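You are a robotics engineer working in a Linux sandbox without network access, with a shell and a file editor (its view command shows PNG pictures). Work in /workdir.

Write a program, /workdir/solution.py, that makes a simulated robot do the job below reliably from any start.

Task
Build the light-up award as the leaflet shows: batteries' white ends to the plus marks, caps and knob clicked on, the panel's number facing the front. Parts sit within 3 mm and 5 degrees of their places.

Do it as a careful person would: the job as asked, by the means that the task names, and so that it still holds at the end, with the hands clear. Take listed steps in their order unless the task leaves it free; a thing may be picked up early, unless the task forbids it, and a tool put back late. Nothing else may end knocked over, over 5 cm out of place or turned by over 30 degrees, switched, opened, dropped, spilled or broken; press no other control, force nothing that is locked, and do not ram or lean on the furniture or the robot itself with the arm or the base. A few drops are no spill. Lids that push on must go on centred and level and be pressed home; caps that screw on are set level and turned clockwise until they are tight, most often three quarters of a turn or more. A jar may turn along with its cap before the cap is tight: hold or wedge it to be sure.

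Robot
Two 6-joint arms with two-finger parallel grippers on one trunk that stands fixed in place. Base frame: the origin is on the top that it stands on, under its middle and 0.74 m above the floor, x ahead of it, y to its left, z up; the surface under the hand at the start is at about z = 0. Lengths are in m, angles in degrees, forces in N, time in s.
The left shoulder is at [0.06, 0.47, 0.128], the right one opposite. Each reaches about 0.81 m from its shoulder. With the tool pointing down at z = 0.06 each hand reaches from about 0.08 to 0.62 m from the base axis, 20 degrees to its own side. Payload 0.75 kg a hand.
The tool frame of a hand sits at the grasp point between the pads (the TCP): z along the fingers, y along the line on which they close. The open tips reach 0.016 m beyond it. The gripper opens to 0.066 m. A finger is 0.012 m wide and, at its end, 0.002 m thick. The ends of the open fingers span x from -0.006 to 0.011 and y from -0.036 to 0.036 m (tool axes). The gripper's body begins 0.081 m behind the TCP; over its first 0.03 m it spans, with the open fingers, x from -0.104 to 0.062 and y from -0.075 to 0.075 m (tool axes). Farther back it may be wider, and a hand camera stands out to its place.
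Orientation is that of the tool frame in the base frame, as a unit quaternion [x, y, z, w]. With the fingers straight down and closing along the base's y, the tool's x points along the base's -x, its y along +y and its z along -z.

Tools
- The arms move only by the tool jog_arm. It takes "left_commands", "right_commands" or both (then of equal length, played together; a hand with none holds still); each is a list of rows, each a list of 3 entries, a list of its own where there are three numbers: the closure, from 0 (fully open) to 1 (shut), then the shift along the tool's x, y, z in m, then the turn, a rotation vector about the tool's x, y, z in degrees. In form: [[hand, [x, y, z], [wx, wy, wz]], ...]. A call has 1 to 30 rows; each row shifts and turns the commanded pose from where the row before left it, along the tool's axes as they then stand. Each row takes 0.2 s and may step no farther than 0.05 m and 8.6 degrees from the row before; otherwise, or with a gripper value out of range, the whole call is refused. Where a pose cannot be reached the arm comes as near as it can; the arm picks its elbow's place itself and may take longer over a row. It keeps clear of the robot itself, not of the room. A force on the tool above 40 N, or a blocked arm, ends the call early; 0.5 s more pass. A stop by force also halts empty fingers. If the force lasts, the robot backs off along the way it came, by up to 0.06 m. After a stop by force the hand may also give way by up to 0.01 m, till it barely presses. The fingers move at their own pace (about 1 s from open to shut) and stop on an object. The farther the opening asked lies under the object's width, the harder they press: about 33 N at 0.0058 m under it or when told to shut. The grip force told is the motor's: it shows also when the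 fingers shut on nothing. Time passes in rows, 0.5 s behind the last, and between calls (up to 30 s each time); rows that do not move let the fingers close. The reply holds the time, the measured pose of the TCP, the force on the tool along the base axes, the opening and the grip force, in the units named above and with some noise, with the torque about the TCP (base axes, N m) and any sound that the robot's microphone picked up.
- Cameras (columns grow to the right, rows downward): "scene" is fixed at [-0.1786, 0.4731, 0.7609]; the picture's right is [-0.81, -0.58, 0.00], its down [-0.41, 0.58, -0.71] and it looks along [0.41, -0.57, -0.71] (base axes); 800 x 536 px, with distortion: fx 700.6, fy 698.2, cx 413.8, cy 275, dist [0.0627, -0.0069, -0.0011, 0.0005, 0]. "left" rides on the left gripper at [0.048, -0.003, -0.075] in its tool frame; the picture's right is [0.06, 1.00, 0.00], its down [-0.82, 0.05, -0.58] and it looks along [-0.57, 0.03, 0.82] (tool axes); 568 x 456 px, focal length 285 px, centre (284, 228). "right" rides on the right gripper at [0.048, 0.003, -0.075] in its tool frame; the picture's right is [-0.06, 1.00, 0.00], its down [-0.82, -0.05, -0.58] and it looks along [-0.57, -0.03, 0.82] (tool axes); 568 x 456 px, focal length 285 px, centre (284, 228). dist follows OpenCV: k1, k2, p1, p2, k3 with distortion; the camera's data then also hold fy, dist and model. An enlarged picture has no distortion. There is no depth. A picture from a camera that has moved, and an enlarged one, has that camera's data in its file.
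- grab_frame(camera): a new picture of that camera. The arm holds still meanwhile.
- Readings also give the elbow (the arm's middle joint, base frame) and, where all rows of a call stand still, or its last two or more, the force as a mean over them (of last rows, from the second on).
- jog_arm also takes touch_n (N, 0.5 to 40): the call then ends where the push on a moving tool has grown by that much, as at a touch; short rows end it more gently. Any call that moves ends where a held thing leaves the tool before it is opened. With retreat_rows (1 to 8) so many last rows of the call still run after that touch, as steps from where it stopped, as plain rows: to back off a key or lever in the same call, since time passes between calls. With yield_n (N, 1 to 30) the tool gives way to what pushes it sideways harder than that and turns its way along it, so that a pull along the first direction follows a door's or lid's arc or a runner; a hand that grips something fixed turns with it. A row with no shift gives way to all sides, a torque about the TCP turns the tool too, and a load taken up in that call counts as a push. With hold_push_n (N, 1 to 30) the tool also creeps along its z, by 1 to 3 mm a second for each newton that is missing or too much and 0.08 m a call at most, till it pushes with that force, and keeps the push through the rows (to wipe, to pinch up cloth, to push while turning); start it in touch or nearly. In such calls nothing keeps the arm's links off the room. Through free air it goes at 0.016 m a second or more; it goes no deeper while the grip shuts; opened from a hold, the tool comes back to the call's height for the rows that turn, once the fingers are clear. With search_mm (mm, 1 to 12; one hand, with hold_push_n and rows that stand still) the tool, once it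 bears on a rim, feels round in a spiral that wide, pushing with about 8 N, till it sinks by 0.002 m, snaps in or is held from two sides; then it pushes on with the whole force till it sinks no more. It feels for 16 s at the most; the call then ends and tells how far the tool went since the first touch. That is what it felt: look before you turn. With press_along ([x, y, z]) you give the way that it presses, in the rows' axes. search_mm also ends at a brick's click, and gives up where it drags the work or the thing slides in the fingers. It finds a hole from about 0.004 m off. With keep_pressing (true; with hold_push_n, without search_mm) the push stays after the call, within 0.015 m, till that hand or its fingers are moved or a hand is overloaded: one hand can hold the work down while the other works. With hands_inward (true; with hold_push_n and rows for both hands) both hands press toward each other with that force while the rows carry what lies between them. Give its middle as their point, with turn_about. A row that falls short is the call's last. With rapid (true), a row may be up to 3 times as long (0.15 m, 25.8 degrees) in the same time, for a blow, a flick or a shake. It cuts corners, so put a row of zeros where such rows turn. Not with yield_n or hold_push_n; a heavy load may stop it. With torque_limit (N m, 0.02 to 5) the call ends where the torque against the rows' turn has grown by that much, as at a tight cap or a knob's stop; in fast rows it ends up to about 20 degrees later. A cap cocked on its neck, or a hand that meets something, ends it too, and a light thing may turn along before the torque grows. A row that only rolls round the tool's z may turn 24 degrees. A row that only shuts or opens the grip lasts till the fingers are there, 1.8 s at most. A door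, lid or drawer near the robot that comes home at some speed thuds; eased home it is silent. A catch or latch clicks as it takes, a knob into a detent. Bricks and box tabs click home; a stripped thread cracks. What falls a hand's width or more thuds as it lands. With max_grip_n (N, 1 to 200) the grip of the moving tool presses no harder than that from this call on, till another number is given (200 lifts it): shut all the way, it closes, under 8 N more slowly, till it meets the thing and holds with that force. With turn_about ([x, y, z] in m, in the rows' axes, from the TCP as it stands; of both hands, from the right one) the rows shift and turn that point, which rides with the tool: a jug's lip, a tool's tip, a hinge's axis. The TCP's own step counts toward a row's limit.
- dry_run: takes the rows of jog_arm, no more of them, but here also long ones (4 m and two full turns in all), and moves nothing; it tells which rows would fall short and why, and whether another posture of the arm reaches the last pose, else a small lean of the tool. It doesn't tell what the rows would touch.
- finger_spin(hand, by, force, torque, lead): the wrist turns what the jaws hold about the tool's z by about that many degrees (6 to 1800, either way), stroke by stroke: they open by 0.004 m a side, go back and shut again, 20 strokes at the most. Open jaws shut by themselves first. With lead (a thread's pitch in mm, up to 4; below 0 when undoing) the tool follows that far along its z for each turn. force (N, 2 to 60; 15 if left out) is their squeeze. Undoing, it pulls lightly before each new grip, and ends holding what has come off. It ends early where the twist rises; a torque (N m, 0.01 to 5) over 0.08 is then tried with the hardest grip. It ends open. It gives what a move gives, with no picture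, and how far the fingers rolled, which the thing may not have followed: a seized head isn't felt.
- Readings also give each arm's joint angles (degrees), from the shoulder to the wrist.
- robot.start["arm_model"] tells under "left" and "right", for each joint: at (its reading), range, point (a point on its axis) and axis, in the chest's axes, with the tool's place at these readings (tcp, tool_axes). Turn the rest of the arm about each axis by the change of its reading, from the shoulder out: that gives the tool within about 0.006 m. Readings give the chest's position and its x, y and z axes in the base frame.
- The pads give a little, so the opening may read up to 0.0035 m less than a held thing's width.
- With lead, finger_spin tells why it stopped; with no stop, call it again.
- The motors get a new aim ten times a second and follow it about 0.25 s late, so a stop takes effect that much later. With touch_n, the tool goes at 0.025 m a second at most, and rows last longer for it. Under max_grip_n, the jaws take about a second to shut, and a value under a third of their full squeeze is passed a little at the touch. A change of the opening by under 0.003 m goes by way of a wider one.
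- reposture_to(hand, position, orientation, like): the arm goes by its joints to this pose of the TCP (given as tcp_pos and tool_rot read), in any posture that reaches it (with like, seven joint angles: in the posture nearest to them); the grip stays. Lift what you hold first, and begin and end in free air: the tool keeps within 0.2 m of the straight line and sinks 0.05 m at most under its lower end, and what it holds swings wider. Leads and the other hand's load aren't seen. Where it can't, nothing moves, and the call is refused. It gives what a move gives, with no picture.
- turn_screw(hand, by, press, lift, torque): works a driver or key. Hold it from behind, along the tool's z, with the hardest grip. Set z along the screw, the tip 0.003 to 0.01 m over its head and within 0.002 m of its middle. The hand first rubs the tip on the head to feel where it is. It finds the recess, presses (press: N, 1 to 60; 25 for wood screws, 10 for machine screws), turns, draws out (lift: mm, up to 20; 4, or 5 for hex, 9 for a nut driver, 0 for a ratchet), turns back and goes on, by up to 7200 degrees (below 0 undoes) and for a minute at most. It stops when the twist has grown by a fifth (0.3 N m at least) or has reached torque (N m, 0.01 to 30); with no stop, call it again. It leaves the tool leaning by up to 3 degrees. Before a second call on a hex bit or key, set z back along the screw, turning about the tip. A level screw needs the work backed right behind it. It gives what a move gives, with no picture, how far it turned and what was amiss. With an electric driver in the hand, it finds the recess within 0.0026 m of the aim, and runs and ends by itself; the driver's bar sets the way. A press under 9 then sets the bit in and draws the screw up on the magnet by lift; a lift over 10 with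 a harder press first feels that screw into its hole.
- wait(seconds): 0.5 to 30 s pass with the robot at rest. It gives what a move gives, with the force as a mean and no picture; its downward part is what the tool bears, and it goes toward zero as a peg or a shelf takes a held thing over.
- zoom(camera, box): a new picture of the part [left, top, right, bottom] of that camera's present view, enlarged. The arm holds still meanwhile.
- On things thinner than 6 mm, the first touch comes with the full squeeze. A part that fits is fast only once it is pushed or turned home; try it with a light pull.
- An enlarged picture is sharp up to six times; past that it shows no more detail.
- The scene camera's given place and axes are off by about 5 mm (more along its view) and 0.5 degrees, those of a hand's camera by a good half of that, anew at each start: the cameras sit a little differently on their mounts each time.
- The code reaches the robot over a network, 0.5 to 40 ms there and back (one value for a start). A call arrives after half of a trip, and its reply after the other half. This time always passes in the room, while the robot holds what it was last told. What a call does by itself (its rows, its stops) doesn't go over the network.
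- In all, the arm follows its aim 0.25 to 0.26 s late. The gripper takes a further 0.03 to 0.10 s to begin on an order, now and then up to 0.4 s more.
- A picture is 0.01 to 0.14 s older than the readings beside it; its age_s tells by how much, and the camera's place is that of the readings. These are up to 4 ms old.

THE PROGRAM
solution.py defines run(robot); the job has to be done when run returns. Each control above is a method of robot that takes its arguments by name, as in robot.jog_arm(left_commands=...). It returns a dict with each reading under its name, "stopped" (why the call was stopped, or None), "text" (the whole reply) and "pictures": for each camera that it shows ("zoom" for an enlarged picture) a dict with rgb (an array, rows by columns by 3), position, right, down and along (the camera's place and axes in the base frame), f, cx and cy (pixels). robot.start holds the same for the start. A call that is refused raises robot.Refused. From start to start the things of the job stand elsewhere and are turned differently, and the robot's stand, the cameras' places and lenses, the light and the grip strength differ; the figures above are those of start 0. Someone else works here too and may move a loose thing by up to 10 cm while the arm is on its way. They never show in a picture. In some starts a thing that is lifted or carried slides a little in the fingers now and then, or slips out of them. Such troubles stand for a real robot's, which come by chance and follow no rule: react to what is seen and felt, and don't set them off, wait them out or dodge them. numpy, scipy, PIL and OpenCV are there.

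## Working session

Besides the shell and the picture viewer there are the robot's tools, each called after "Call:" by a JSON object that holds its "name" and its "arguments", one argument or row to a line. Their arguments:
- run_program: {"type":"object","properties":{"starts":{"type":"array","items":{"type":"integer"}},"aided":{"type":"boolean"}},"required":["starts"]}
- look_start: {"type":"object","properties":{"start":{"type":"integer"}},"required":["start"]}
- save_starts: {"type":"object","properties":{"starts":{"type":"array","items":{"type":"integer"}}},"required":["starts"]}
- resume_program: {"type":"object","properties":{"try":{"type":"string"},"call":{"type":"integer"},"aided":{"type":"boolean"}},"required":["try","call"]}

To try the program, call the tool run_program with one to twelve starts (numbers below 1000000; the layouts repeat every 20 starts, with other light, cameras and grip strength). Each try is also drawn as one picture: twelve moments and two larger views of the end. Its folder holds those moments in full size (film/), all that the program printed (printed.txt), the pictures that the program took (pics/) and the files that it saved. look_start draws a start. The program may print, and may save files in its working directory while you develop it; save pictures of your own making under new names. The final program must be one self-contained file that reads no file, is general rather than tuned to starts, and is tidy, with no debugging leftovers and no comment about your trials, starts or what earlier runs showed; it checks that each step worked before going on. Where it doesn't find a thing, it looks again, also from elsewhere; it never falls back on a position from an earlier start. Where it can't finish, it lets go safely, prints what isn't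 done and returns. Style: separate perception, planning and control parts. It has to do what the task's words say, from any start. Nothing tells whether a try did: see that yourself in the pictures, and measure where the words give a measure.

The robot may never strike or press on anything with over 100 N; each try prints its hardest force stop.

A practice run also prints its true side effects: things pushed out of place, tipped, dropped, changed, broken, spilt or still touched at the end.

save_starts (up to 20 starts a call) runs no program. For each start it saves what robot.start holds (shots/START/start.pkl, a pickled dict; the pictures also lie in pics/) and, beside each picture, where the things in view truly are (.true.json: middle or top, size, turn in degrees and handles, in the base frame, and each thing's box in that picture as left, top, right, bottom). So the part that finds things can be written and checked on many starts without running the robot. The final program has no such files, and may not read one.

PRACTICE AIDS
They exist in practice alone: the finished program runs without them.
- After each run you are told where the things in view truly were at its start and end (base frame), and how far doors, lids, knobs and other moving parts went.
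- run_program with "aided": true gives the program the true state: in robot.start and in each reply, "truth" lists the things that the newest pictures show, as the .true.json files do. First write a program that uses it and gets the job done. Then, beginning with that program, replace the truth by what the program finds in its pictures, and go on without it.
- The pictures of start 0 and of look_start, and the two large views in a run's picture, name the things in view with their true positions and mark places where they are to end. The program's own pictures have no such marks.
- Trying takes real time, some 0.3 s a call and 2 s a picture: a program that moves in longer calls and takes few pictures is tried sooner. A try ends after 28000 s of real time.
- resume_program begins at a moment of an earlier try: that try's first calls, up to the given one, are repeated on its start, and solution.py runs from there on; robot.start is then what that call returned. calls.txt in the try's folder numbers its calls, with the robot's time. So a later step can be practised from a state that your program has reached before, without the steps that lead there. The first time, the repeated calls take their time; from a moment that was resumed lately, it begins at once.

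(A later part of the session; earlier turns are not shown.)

View /workdir/m0.png

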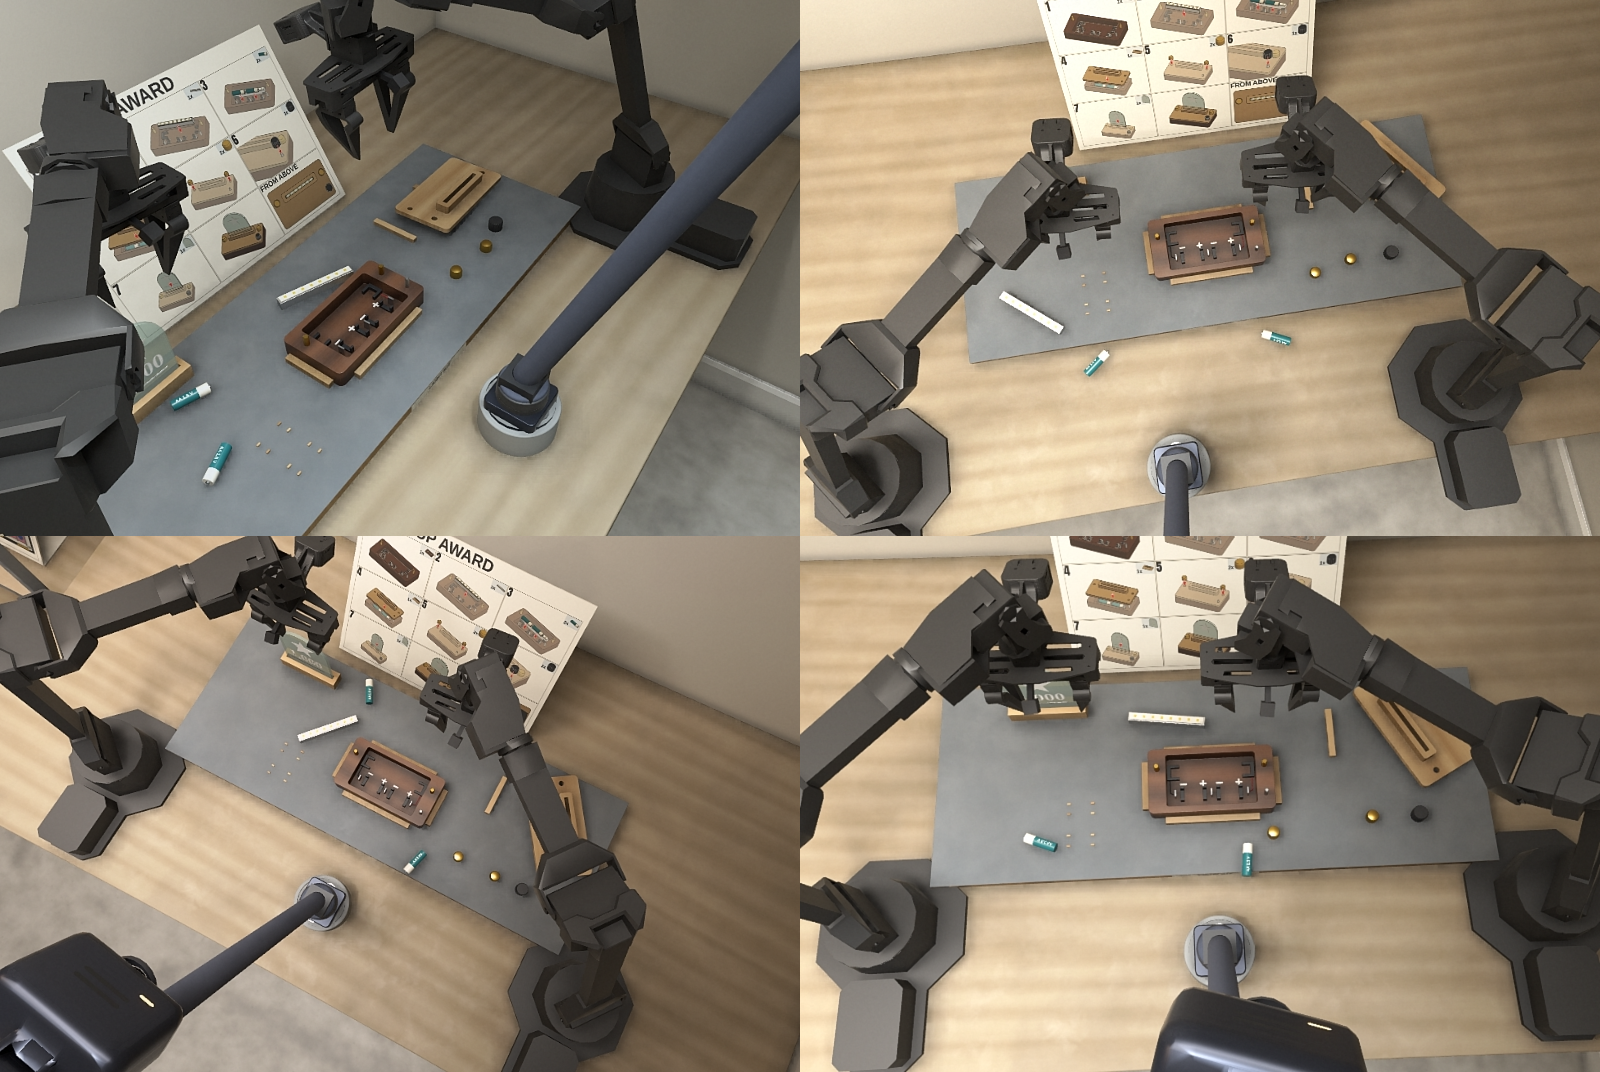

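View /workdir/m4.png

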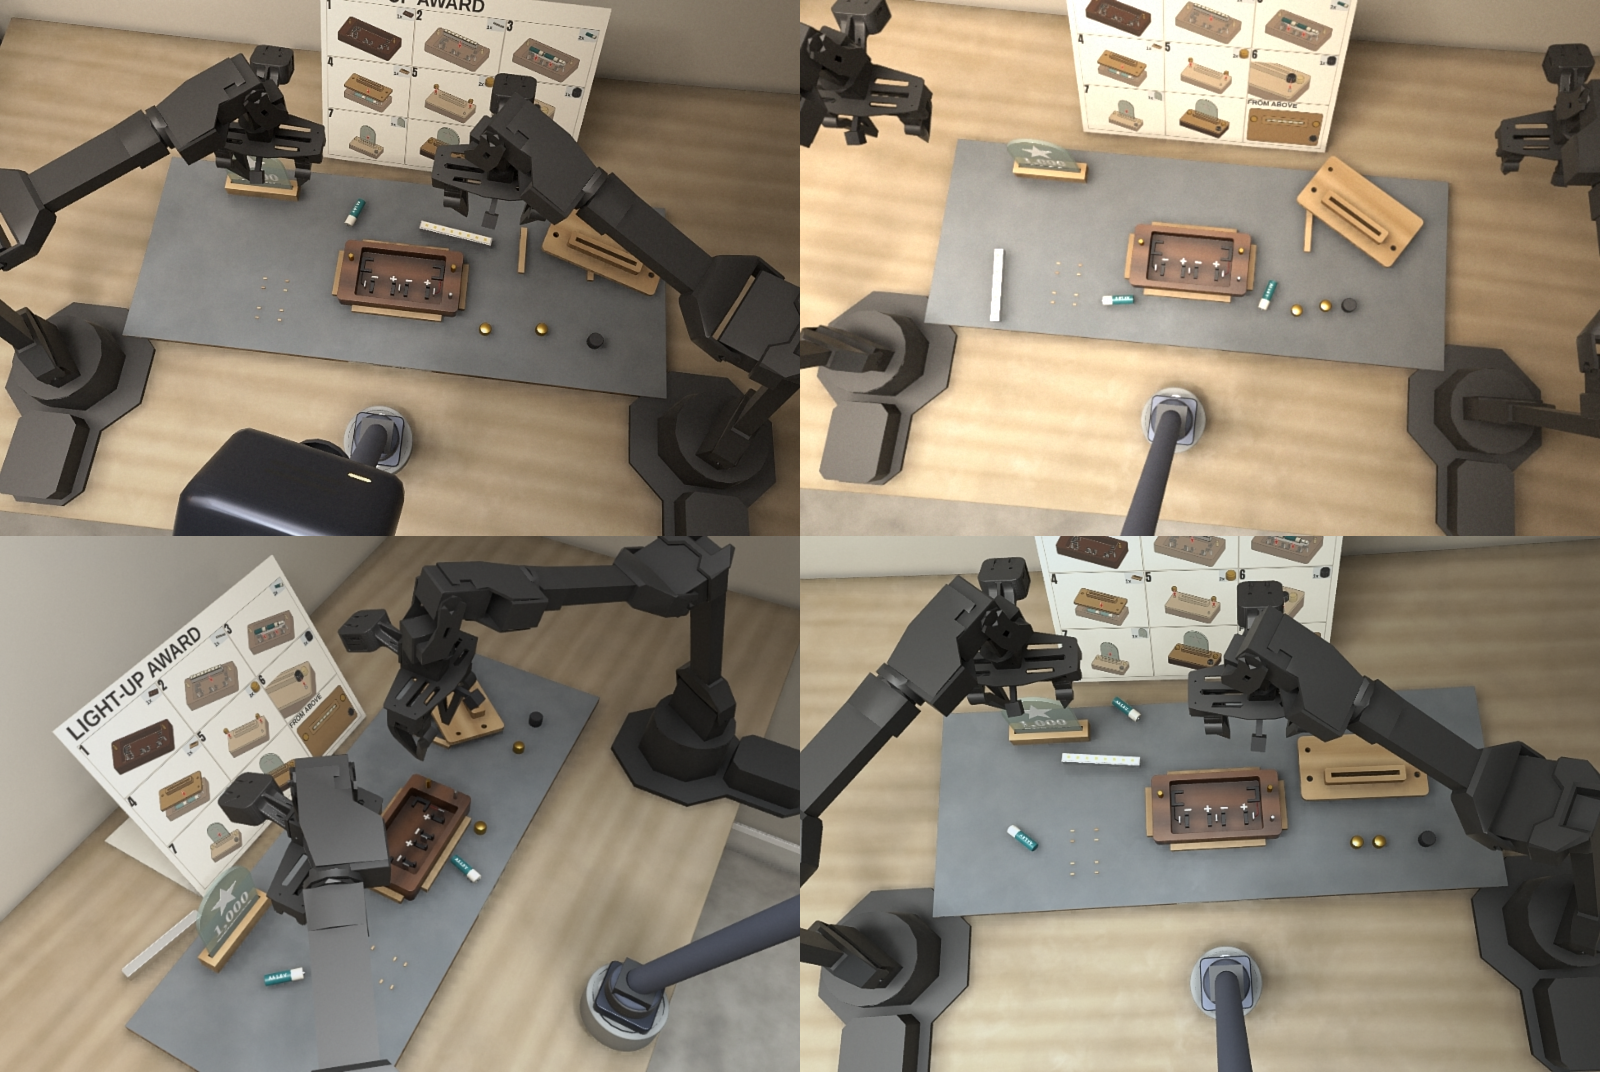

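View /workdir/m8.png

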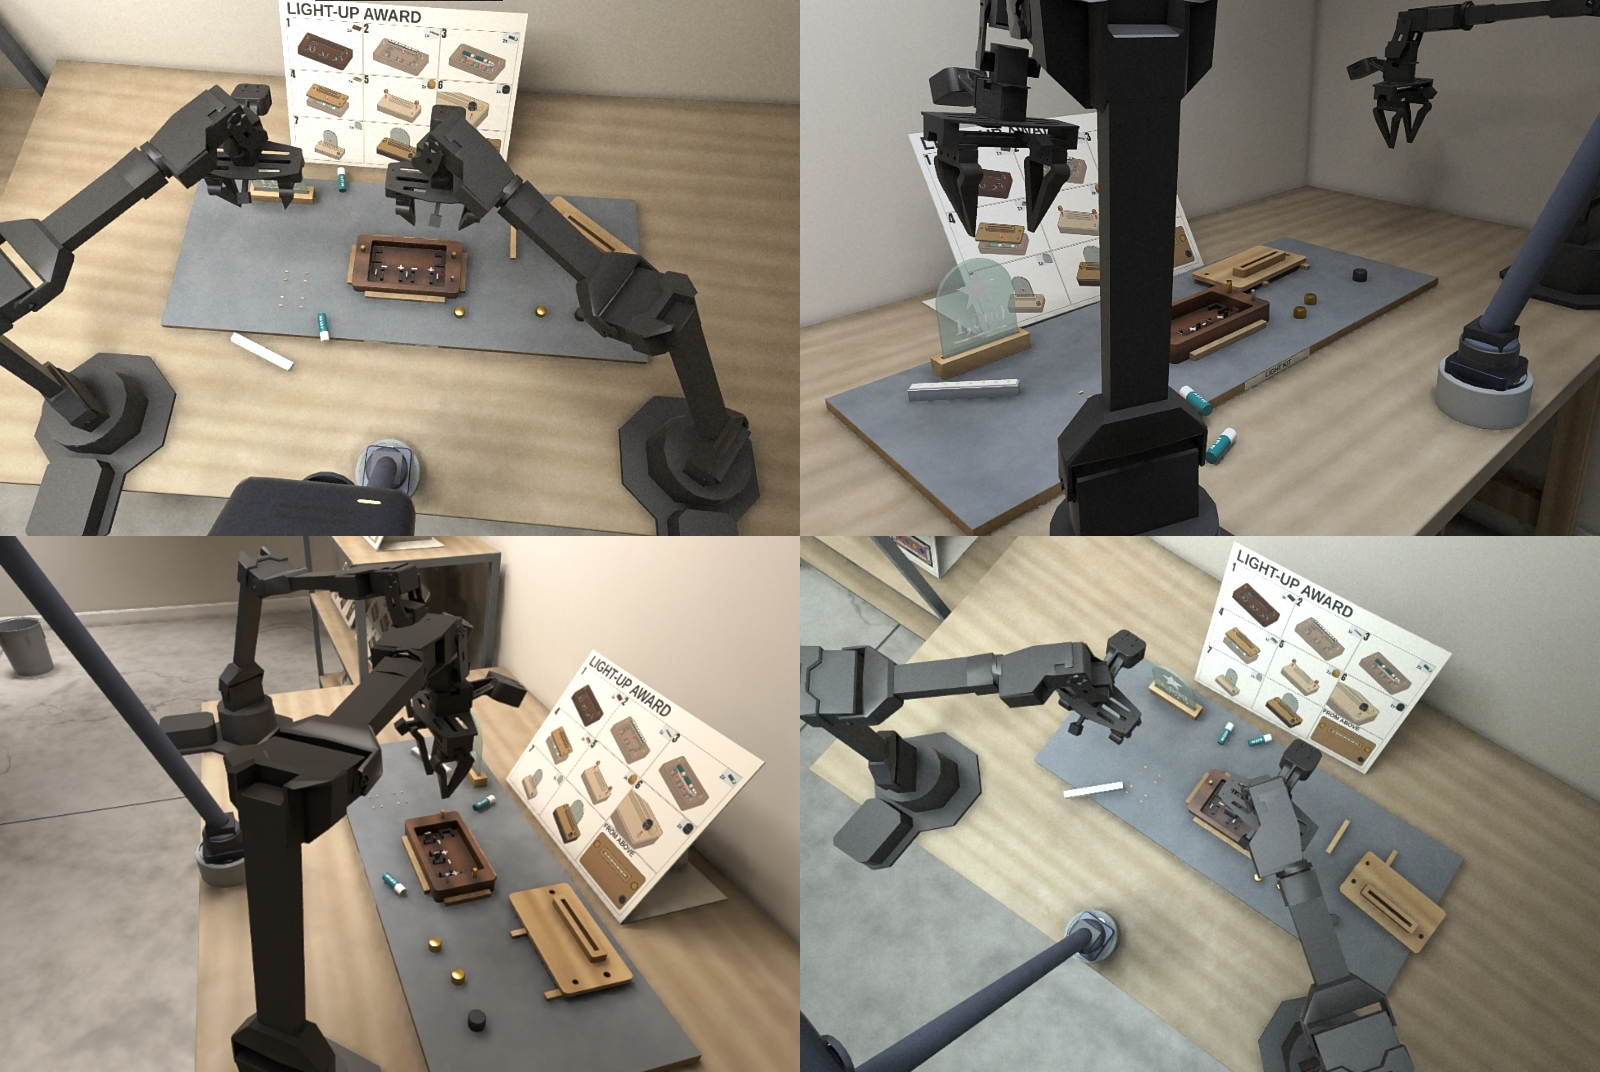

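View /workdir/m12.png

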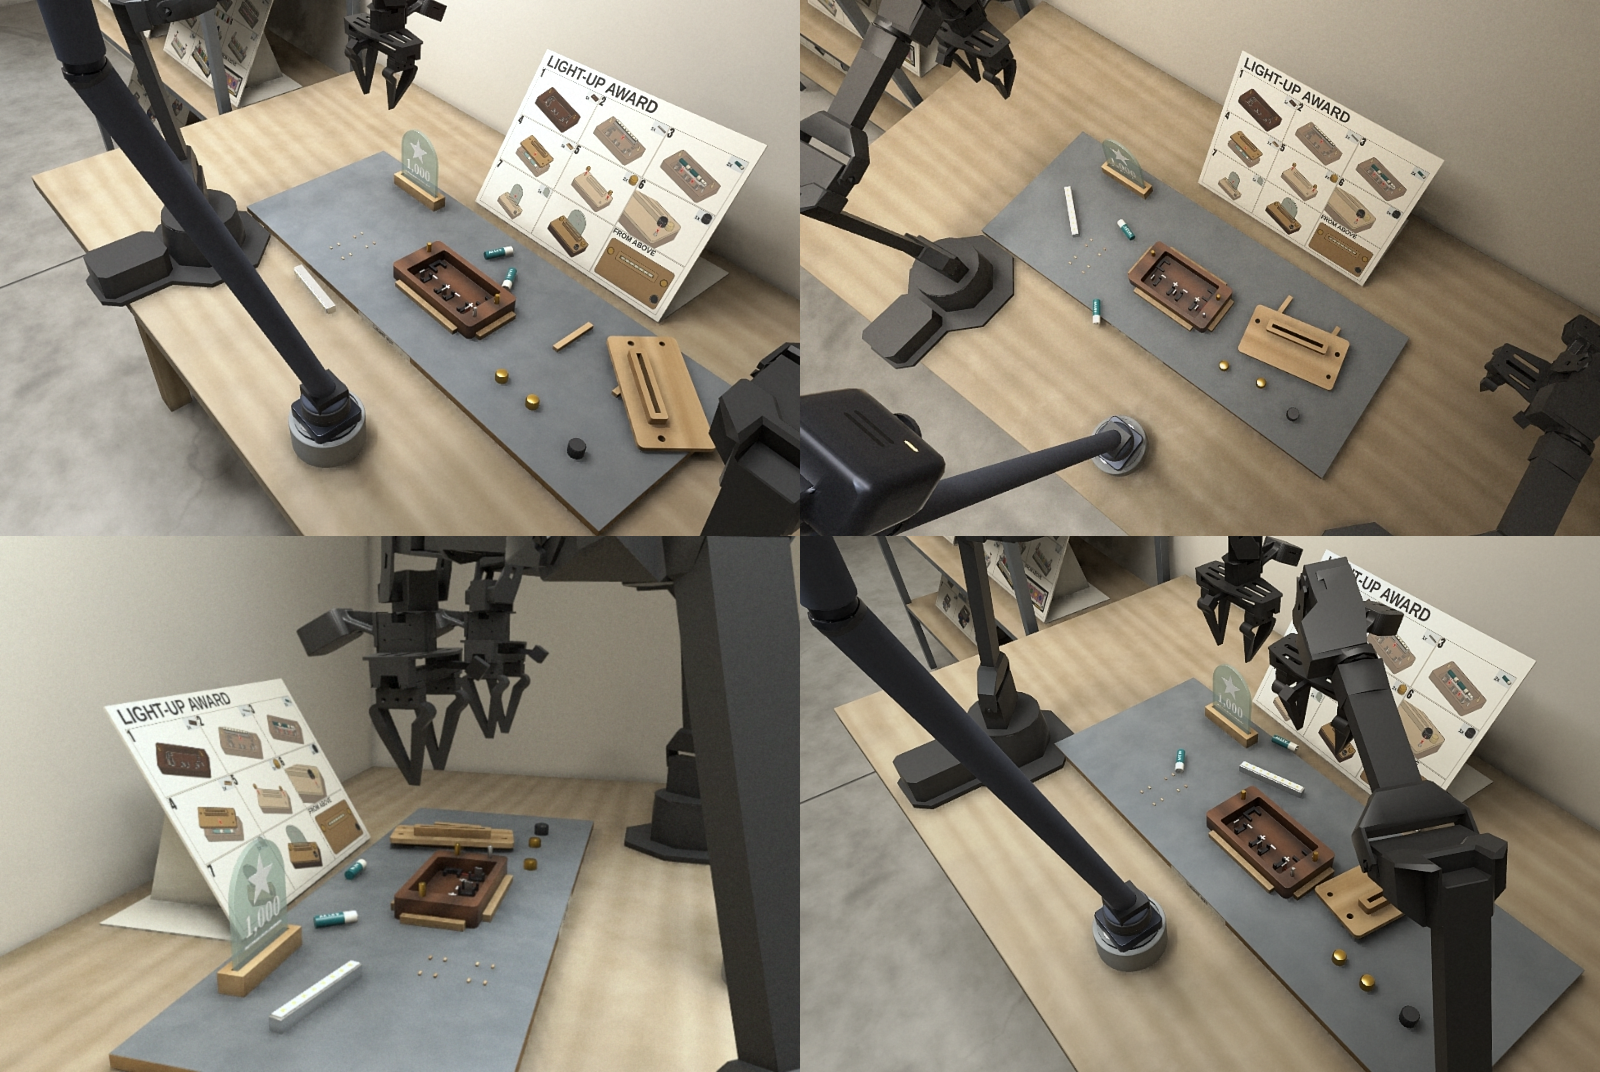

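View /workdir/m16.png

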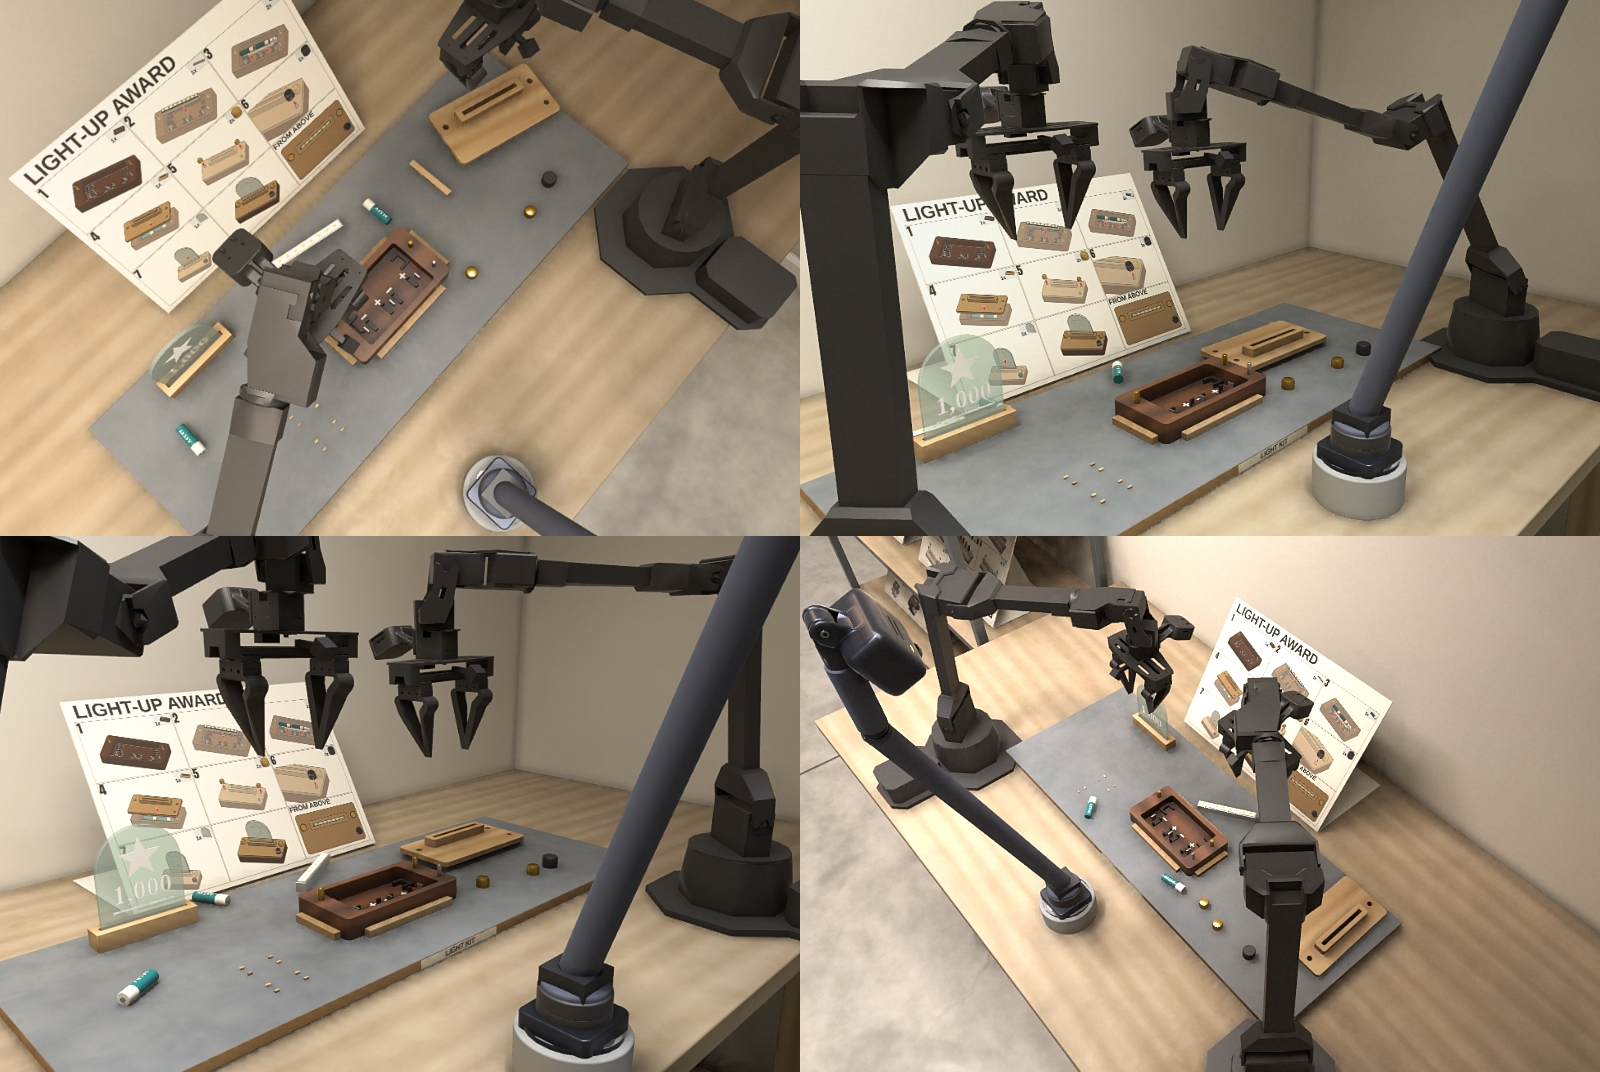

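```bash
cd /workdir; cat > solution.py <<'E'
import numpy as np, json
def run(robot):
    print([m for m in dir(robot) if not m.startswith('_')])
    print(robot.start.get('truth'))
    P=robot.start['pictures']['scene']
    print({k:v for k,v in P.items() if k!='rgb'})
    for b in ([390,45,660,290],[430,85,530,150],[495,110,595,175],[560,145,660,210],[405,130,505,195],[460,150,560,215],[510,185,610,250],[385,165,485,230],[440,185,540,250],[490,220,590,285],[315,235,445,335],[430,290,560,400],[290,130,370,205]):
        r=robot.zoom(camera='scene',box=b)
        print({k:(v if k!='rgb' else v.shape) for k,v in r['pictures']['zoom'].items()})
    print(r)
E
```

```text
(no output)
```

Call:
{"name": "run_program", "arguments": {
  "starts": [13],
  "aided": true
}}

```text
start 13: the program ran to its end; ended at 0 s after 13 calls; force stops 0; side effects: none; picture: runs/002_start13/film.png
truly, at the start (base frame, m): led bar middle [0.311, 0.394, 0.023], turned -130.0 degrees; slotted cover middle [0.335, -0.15, 0.033], turned -79.0 degrees; engraved panel middle [0.442, 0.35, 0.082], turned -90.0 degrees; teal battery middle [0.345, 0.273, 0.022], turned 72.0 degrees; teal battery middle [0.168, 0.201, 0.022], turned -139.0 degrees; dome cap middle [0.228, -0.065, 0.022], turned -124.0 degrees; dome cap middle [0.242, -0.14, 0.022], turned -90.0 degrees; dimmer knob middle [0.228, -0.219, 0.023], turned -148.0 degrees
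truly, at the end (base frame, m): led bar middle [0.311, 0.394, 0.023], turned -130.0 degrees; slotted cover middle [0.335, -0.15, 0.033], turned -79.0 degrees; engraved panel middle [0.442, 0.35, 0.082], turned -90.0 degrees; teal battery middle [0.345, 0.273, 0.022], turned 72.0 degrees; teal battery middle [0.168, 0.201, 0.022], turned -139.0 degrees; dome cap middle [0.228, -0.065, 0.022], turned -124.0 degrees; dome cap middle [0.242, -0.14, 0.022], turned -90.0 degrees; dimmer knob middle [0.228, -0.219, 0.023], turned -148.0 degrees
s an f, cx and cy of its own': '', 'truth': [{'name': 'led bar', 'centre': [0.311, 0.394, 0.023], 'size': [0.12, 0.014, 0.016], 'yaw': -130.0, 'tilt': 0, 'foot_top_z': [0.015, 0.031]}, {'name': 'slotted cover', 'centre': [0.335, -0.15, 0.033], 'size': [0.19, 0.102, 0.022], 'yaw': -79.0, 'tilt': 6, 'foot_top_z': [0.015, 0.052]}, {'name': 'engraved panel', 'centre': [0.442, 0.35, 0.082], 'size': [0.1, 0.006, 0.134], 'yaw': -90.0, 'tilt': 0, 'foot_top_z': [0.015, 0.149]}, {'name': 'teal battery', 'centre': [0.345, 0.273, 0.022], 'size': [0.05, 0.014, 0.014], 'yaw': 72.0, 'tilt': 0, 'foot_top_z': [0.015, 0.029]}, {'name': 'teal battery', 'centre': [0.168, 0.201, 0.022], 'size': [0.05, 0.014, 0.014], 'yaw': -139.0, 'tilt': 0, 'foot_top_z': [0.015, 0.029]}, {'name': 'dome cap', 'centre': [0.228, -0.065, 0.022], 'size': [0.019, 0.018, 0.014], 'yaw': -124.0, 'tilt': 0, 'foot_top_z': [0.015, 0.029]}, {'name': 'dome cap', 'centre': [0.242, -0.14, 0.022], 'size': [0.019, 0.018, 0.014], 'yaw': -90.0, 'tilt': 0, 'foot_top_z': [0.015, 0.029]}, {'name': 'dimmer knob', 'centre': [0.228, -0.219, 0.023], 'size': [0.023, 0.022, 0.016], 'yaw': -148.0, 'tilt': 0, 'foot_top_z': [0.015, 0.032]}], 'pictures': {'zoom': {'position': array([-0.0201, -0.2248,  1.0886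]), 'right': array([ 0.5896, -0.8077,  0.    ]), 'down': array([-0.7362, -0.5374, -0.4114]), 'along': array([ 0.3323,  0.2426, -0.9115]), 'f': 4143.6, 'cx': 999.4, 'cy': 1039.7, 'age_s': 0.048, 'rgb': array([[[154, 132, 102],
        [162, 139, 107],
        [160, 140, 106],
        ...,
        [174, 149, 118],
        [168, 144, 113],
        [170, 147, 114]],

       [[155, 134, 104],
        [161, 139, 107],
        [158, 139, 105],
        ...,
        [174, 149, 116],
        [171, 146, 114],
        [172, 148, 117]],

       [[160, 139, 108],
        [163, 141, 109],
        [163, 141, 108],
        ...,
        [173, 150, 118],
        [172, 147, 114],
        [171, 148, 116]],

       ...,

       [[ 74,  70,  64],
        [ 76,  72,  67],
        [ 74,  72,  68],
        ...,
        [113, 111, 106],
        [113, 110, 104],
        [111, 109, 103]],

       [[ 71,  69,  66],
        [ 74,  72,  65],
        [ 74,  73,  67],
        ...,
        [112, 110, 104],
        [113, 111, 104],
        [113, 109, 105]],

       [[ 77,  74,  69],
        [ 76,  74,  66],
        [ 75,  73,  67],
        ...,
        [110, 106, 100],
        [112, 109, 104],
        [113, 111, 107]]], shape=(538, 800, 3), dtype=uint8)}}}
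```

```bash
cd /workdir; ls runs/*/ runs/*/pics; head -c 5000 runs/002_start13/printed.txt; cat runs/002_start13/calls.txt
```

```text
runs/002_start13/:
calls.txt
film
film.png
pics
printed.txt
solution.py

runs/002_start13/pics:
000_left.json
000_left.png
000_right.json
000_right.png
000_scene.json
000_scene.png
001_zoom.json
001_zoom.png
002_zoom.json
002_zoom.png
003_zoom.json
003_zoom.png
004_zoom.json
004_zoom.png
005_zoom.json
005_zoom.png
006_zoom.json
006_zoom.png
007_zoom.json
007_zoom.png
008_zoom.json
008_zoom.png
009_zoom.json
009_zoom.png
010_zoom.json
010_zoom.png
011_zoom.json
011_zoom.png
012_zoom.json
012_zoom.png
013_zoom.json
013_zoom.png
['Refused', 'start']
[{'name': 'led bar', 'centre': [0.311, 0.394, 0.023], 'size': [0.12, 0.014, 0.016], 'yaw': -130.0, 'tilt': 0, 'foot_top_z': [0.015, 0.031]}, {'name': 'slotted cover', 'centre': [0.335, -0.15, 0.033], 'size': [0.19, 0.102, 0.022], 'yaw': -79.0, 'tilt': 6, 'foot_top_z': [0.015, 0.052]}, {'name': 'engraved panel', 'centre': [0.442, 0.35, 0.082], 'size': [0.1, 0.006, 0.134], 'yaw': -90.0, 'tilt': 0, 'foot_top_z': [0.015, 0.149]}, {'name': 'teal battery', 'centre': [0.345, 0.273, 0.022], 'size': [0.05, 0.014, 0.014], 'yaw': 72.0, 'tilt': 0, 'foot_top_z': [0.015, 0.029]}, {'name': 'teal battery', 'centre': [0.168, 0.201, 0.022], 'size': [0.05, 0.014, 0.014], 'yaw': -139.0, 'tilt': 0, 'foot_top_z': [0.015, 0.029]}, {'name': 'dome cap', 'centre': [0.228, -0.065, 0.022], 'size': [0.019, 0.018, 0.014], 'yaw': -124.0, 'tilt': 0, 'foot_top_z': [0.015, 0.029]}, {'name': 'dome cap', 'centre': [0.242, -0.14, 0.022], 'size': [0.019, 0.018, 0.014], 'yaw': -90.0, 'tilt': 0, 'foot_top_z': [0.015, 0.029]}, {'name': 'dimmer knob', 'centre': [0.228, -0.219, 0.023], 'size': [0.023, 0.022, 0.016], 'yaw': -148.0, 'tilt':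 0, 'foot_top_z': [0.015, 0.032]}]
{'position': array([-0.0201, -0.2248,  1.0886]), 'right': array([ 0.5896, -0.8077,  0.    ]), 'down': array([-0.7362, -0.5374, -0.4114]), 'along': array([ 0.3323,  0.2426, -0.9115]), 'f': 576.9, 'cx': 413.8, 'cy': 275.0, 'fy': 574.9, 'dist': array([ 0.0627, -0.0069, -0.0011,  0.0005,  0.    ]), 'model': 'radial', 'age_s': 0.028}
{'position': array([-0.0201, -0.2248,  1.0886]), 'right': array([ 0.5896, -0.8077,  0.    ]), 'down': array([-0.7362, -0.5374, -0.4114]), 'along': array([ 0.3323,  0.2426, -0.9115]), 'f': 1274.6, 'cx': 157.3, 'cy': 504.2, 'age_s': 0.035, 'rgb': (538, 800, 3)}
{'position': array([-0.0201, -0.2248,  1.0886]), 'right': array([ 0.5896, -0.8077,  0.    ]), 'down': array([-0.7362, -0.5374, -0.4114]), 'along': array([ 0.3323,  0.2426, -0.9115]), 'f': 4640.8, 'cx': -129.0, 'cy': 1530.9, 'age_s': 0.021, 'rgb': (538, 800, 3)}
{'position': array([-0.0201, -0.2248,  1.0886]), 'right': array([ 0.5896, -0.8077,  0.    ]), 'down': array([-0.7362, -0.5374, -0.4114]), 'along': array([ 0.3323,  0.2426, -0.9115]), 'f': 4659.8, 'cx': -651.1, 'cy': 1334.1, 'age_s': 0.041, 'rgb': (538, 800, 3)}
{'position': array([-0.0201, -0.2248,  1.0886]), 'right': array([ 0.5896, -0.8077,  0.    ]), 'down': array([-0.7362, -0.5374, -0.4114]), 'along': array([ 0.3323,  0.2426, -0.9115]), 'f': 4702.0, 'cx': -1181.9, 'cy': 1058.1, 'age_s': 0.038, 'rgb': (538, 800, 3)}
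{'position': array([-0.0201, -0.2248,  1.0886]), 'right': array([ 0.5896, -0.8077,  0.    ]), 'down': array([-0.7362, -0.5374, -0.4114]), 'along': array([ 0.3323,  0.2426, -0.9115]), 'f': 4629.5, 'cx': 70.7, 'cy': 1170.9, 'age_s': 0.024, 'rgb': (538, 800, 3)}
{'position': array([-0.0201, -0.2248,  1.0886]), 'right': array([ 0.5896, -0.8077,  0.    ]), 'down': array([-0.7362, -0.5374, -0.4114]), 'along': array([ 0.3323,  0.2426, -0.9115]), 'f': 4644.6, 'cx': -370.8, 'cy': 1012.7, 'age_s': 0.044, 'rgb': (538, 800, 3)}
{'position': array([-0.0201, -0.2248,  1.0886]), 'right': array([ 0.5896, -0.8077,  0.    ]), 'down': array([-0.7362, -0.5374, -0.4114]), 'along': array([ 0.3323,  0.2426, -0.9115]), 'f': 4667.4, 'cx': -775.2, 'cy': 732.9, 'age_s': 0.041, 'rgb': (538, 800, 3)}
{'position': array([-0.0201, -0.2248,  1.0886]), 'right': array([ 0.5896, -0.8077,  0.    ]), 'down': array([-0.7362, -0.5374, -0.4114]), 'along': array([ 0.3323,  0.2426, -0.9115]), 'f': 4622.0, 'cx': 230.7, 'cy': 890.1, 'age_s': 0.028, 'rgb': (538, 800, 3)}
{'position': array([-0.0201, -0.2248,  1.0886]), 'right': array([ 0.5896, -0.8077,  0.    ]), 'down': array([-0.7362, -0.5374, -0.4114]), 'along': array([ 0.3323,  0.2426, -0.9115]), 'f': 4633.3, 'cx': -210.0, 'cy': 731.1, 'age_s': 0.048, 'rgb': (538, 800, 3)}
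{'position': array([-0.0201, -0.2248,  1.0886]), 'right': array([ 0.5896, -0.8077,  0.    ]), 'down': array([-0.7362, -0.5374, -0.4114]), 'along': array([ 0.3323,  0.2426, -0.9115]), 'f': 4659.8, 'cx': -614.5, 'cy': 450.4, 'age_s': 0.044, 'rgb': (538, 800, 3)}
{'position': array([-0.0201, -0.2248,  1.0886]), 'right': array([ 0.5896, -0.8077,  0.    ]), 'down': array([-0.7362, -0.5374, -0.4114]), 'along': array([ 0.3323,  0.2426, -0.9115]), 'f': 3091.0, 'cx': 580.7, 'cy': 214.9, 'age_s': 0.031, 'rgb': (538, 800, 3)}
{'position': array([-0.0201, -0.2248,  1.0886]), 'right': array([ 0.5896, -0.8077,  0.    ]), 'down': array([-0.7362, -0.5374, -0.4114]), 'along': array([ 0.3323,  0.2426, -0.9115]), 'f': 2816.2, 'cx': 5.1, 'cy': -73.5, 'age_s': 0.051, 'rgb': (538, 800, 3)}
{'position': array([-0.0201, -0.2248,  1.0886]), 'right': array([ 0.5896, -0.8077,  0.    ]), 'down': array([-0.7362, -0.5374, -0.4114]), 'along': array([ 0.3323,  0.2426, -0.9115]), 'f': 4143.6, 'cx': 999.4, 'cy': 1039.7, 'age_s': 0.048, 'rgb': (538, 800, 3)}
{'stopped': None, 'text': '7.18 times; it has an f, cx and cy of its own', '7.18 times; it has an f, cx and c1 0.0 s zoom
2 0.1 s zoom
3 0.1 s zoom
4 0.1 s zoom
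5 0.1 s zoom
6 0.1 s zoom
7 0.2 s zoom
8 0.2 s zoom
9 0.2 s zoom
10 0.2 s zoom
11 0.3 s zoom
12 0.3 s zoom
13 0.3 s zoom
```

```bash
cd /workdir; cat > mont.py <<'E'
import sys,cv2,numpy as np
# usage: mont.py out cols scale files...
out,cols,sc=sys.argv[1],int(sys.argv[2]),float(sys.argv[3])
ims=[cv2.imread(f) for f in sys.argv[4:]]
ims=[cv2.resize(i,None,fx=sc,fy=sc,interpolation=cv2.INTER_AREA if sc<1 else cv2.INTER_CUBIC) for i in ims]
h=max(i.shape[0] for i in ims);w=max(i.shape[1] for i in ims)
rows=(len(ims)+cols-1)//cols
M=np.zeros((rows*h,cols*w,3),np.uint8)
for k,i in enumerate(ims):
    r,c=divmod(k,cols);M[r*h:r*h+i.shape[0],c*w:c*w+i.shape[1]]=i
    cv2.putText(M,sys.argv[4+k].split('/')[-1][:-4],(c*w+3,r*h+12),0,0.4,(0,255,255),1)
cv2.imwrite(out,M)
E
P=runs/002_start13/pics; python3 mont.py a.png 3 0.66 $P/00[2-9]_zoom.png $P/010_zoom.png;  python3 mont.py b.png 2 1 $P/01[1-3]_zoom.png $P/001_zoom.png
```

```text
(no output)
```

View /workdir/a.png

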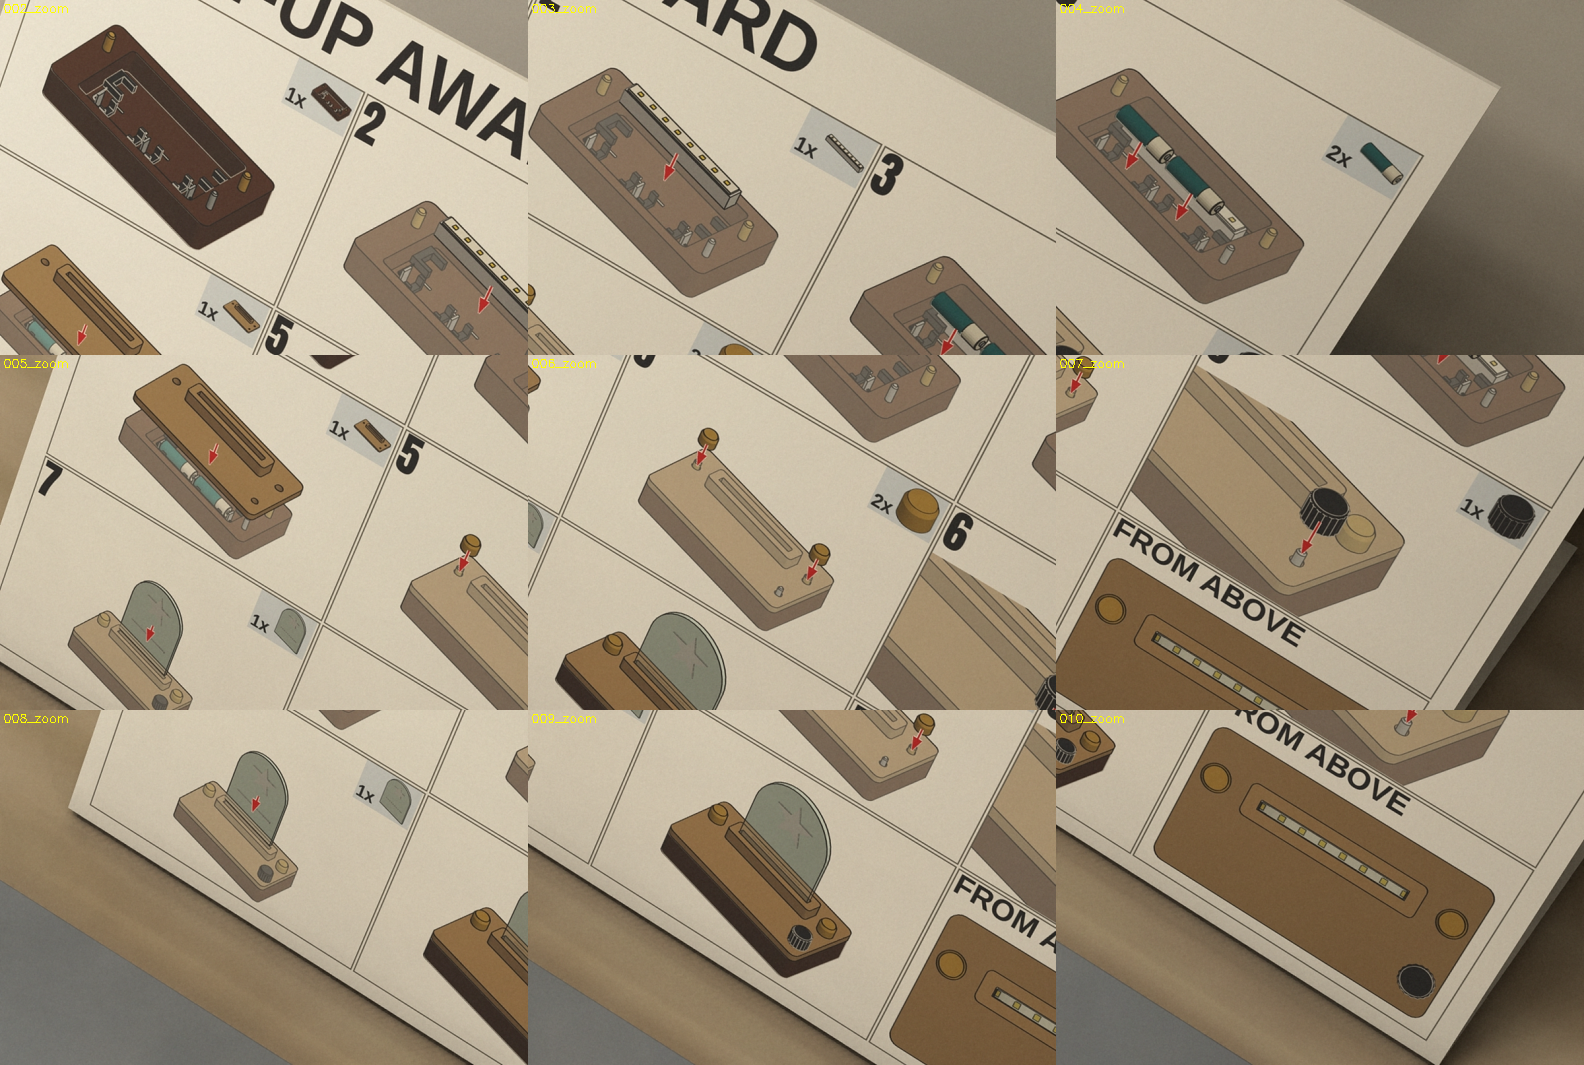

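View /workdir/b.png

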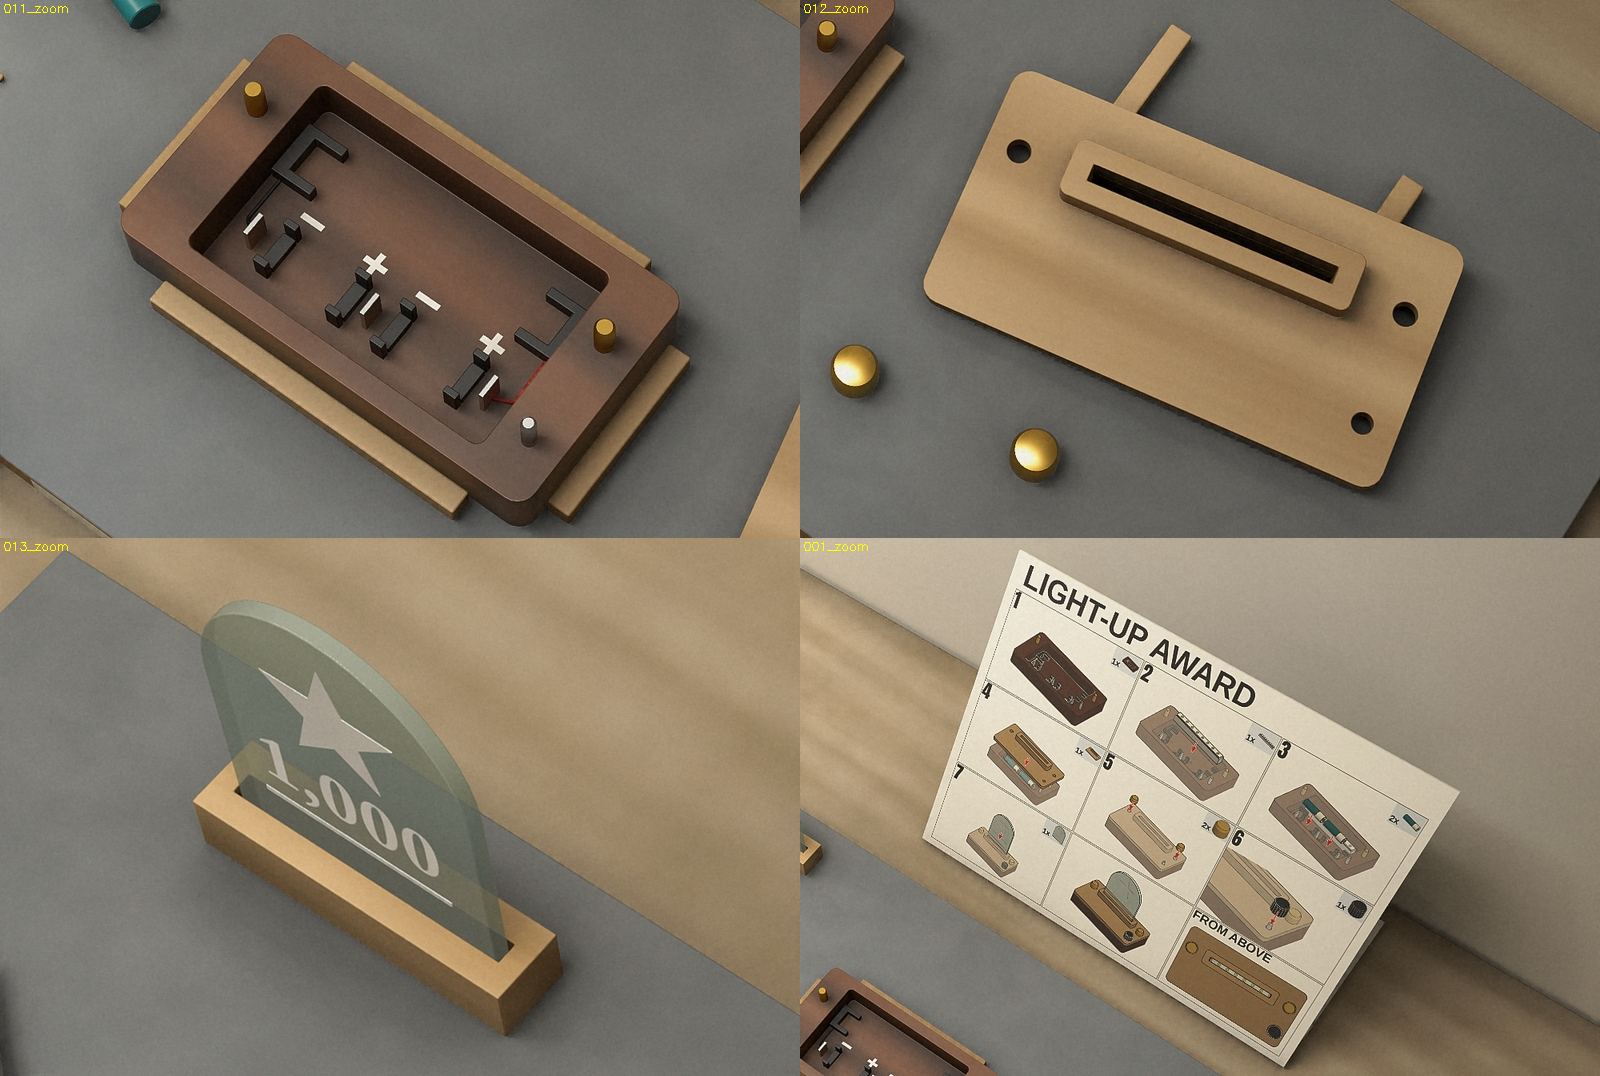

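```bash
cd /workdir; cat > solution.py <<'E'
import numpy as np, json, time
from scipy.spatial.transform import Rotation as Rot
def run(robot):
    S=robot.start
    def show(tag,r):
        print(tag,r['time'],r['right_tcp_pos'],np.round((Rot.from_quat(r['right_tool_rot'])*Rot.from_quat([0,1,0,0]).inv()).as_rotvec(degrees=True),2),r['right_force'],r['right_joint angles'],r['right_width'],r['stopped'],list(r.get('pictures',{})))
    show('start',S)
    def jog(tag,rows,**k):
        t=time.time()
        r=robot.jog_arm(right_commands=rows,**k); show(tag+' %.1f'%(time.time()-t),r); return r
    Z=[0,[0,0,0],[0,0,0]]
    r=jog('zero',[Z]); print(r['text'])
    jog('zero',[Z])
    jog('down',[[0,[0.0,0.019,0.04],[0,0,0]]]*4)
    jog('zero',[Z])
    jog('zero',[Z]*3)
    for k in range(6): jog('x+1',[[0,[0.001,0,0],[0,0,0]]])
    for k in range(8): jog('x-1',[[0,[-0.001,0,0],[0,0,0]]])
    for k in range(6): jog('y+1',[[0,[0,0.001,0],[0,0,0]]])
    for k in range(8): jog('y-1',[[0,[0,-0.001,0],[0,0,0]]])
    for k in range(6): jog('z-2',[[0,[0,0,-0.002],[0,0,0]]])
    for k in range(8): jog('z+2',[[0,[0,0,0.002],[0,0,0]]])
    r=robot.wait(seconds=1);show('wait',r)
    r=robot.reposture_to(hand='right',position=[0.25,-0.05,0.15],orientation=[0,1,0,0]);show('rep',r);print(r['text'])
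    jog('zero',[Z])
    r=robot.grab_frame(camera='right');print(r.keys(),r['text'])
    r=robot.zoom(camera='right',box=[184,100,384,260]);print(r['text'],r['pictures']['zoom']['rgb'].shape)
    r=robot.dry_run(right_commands=[[0,[0,0.5,0],[0,0,0]]]);print(r)
E
```

```text
(no output)
```

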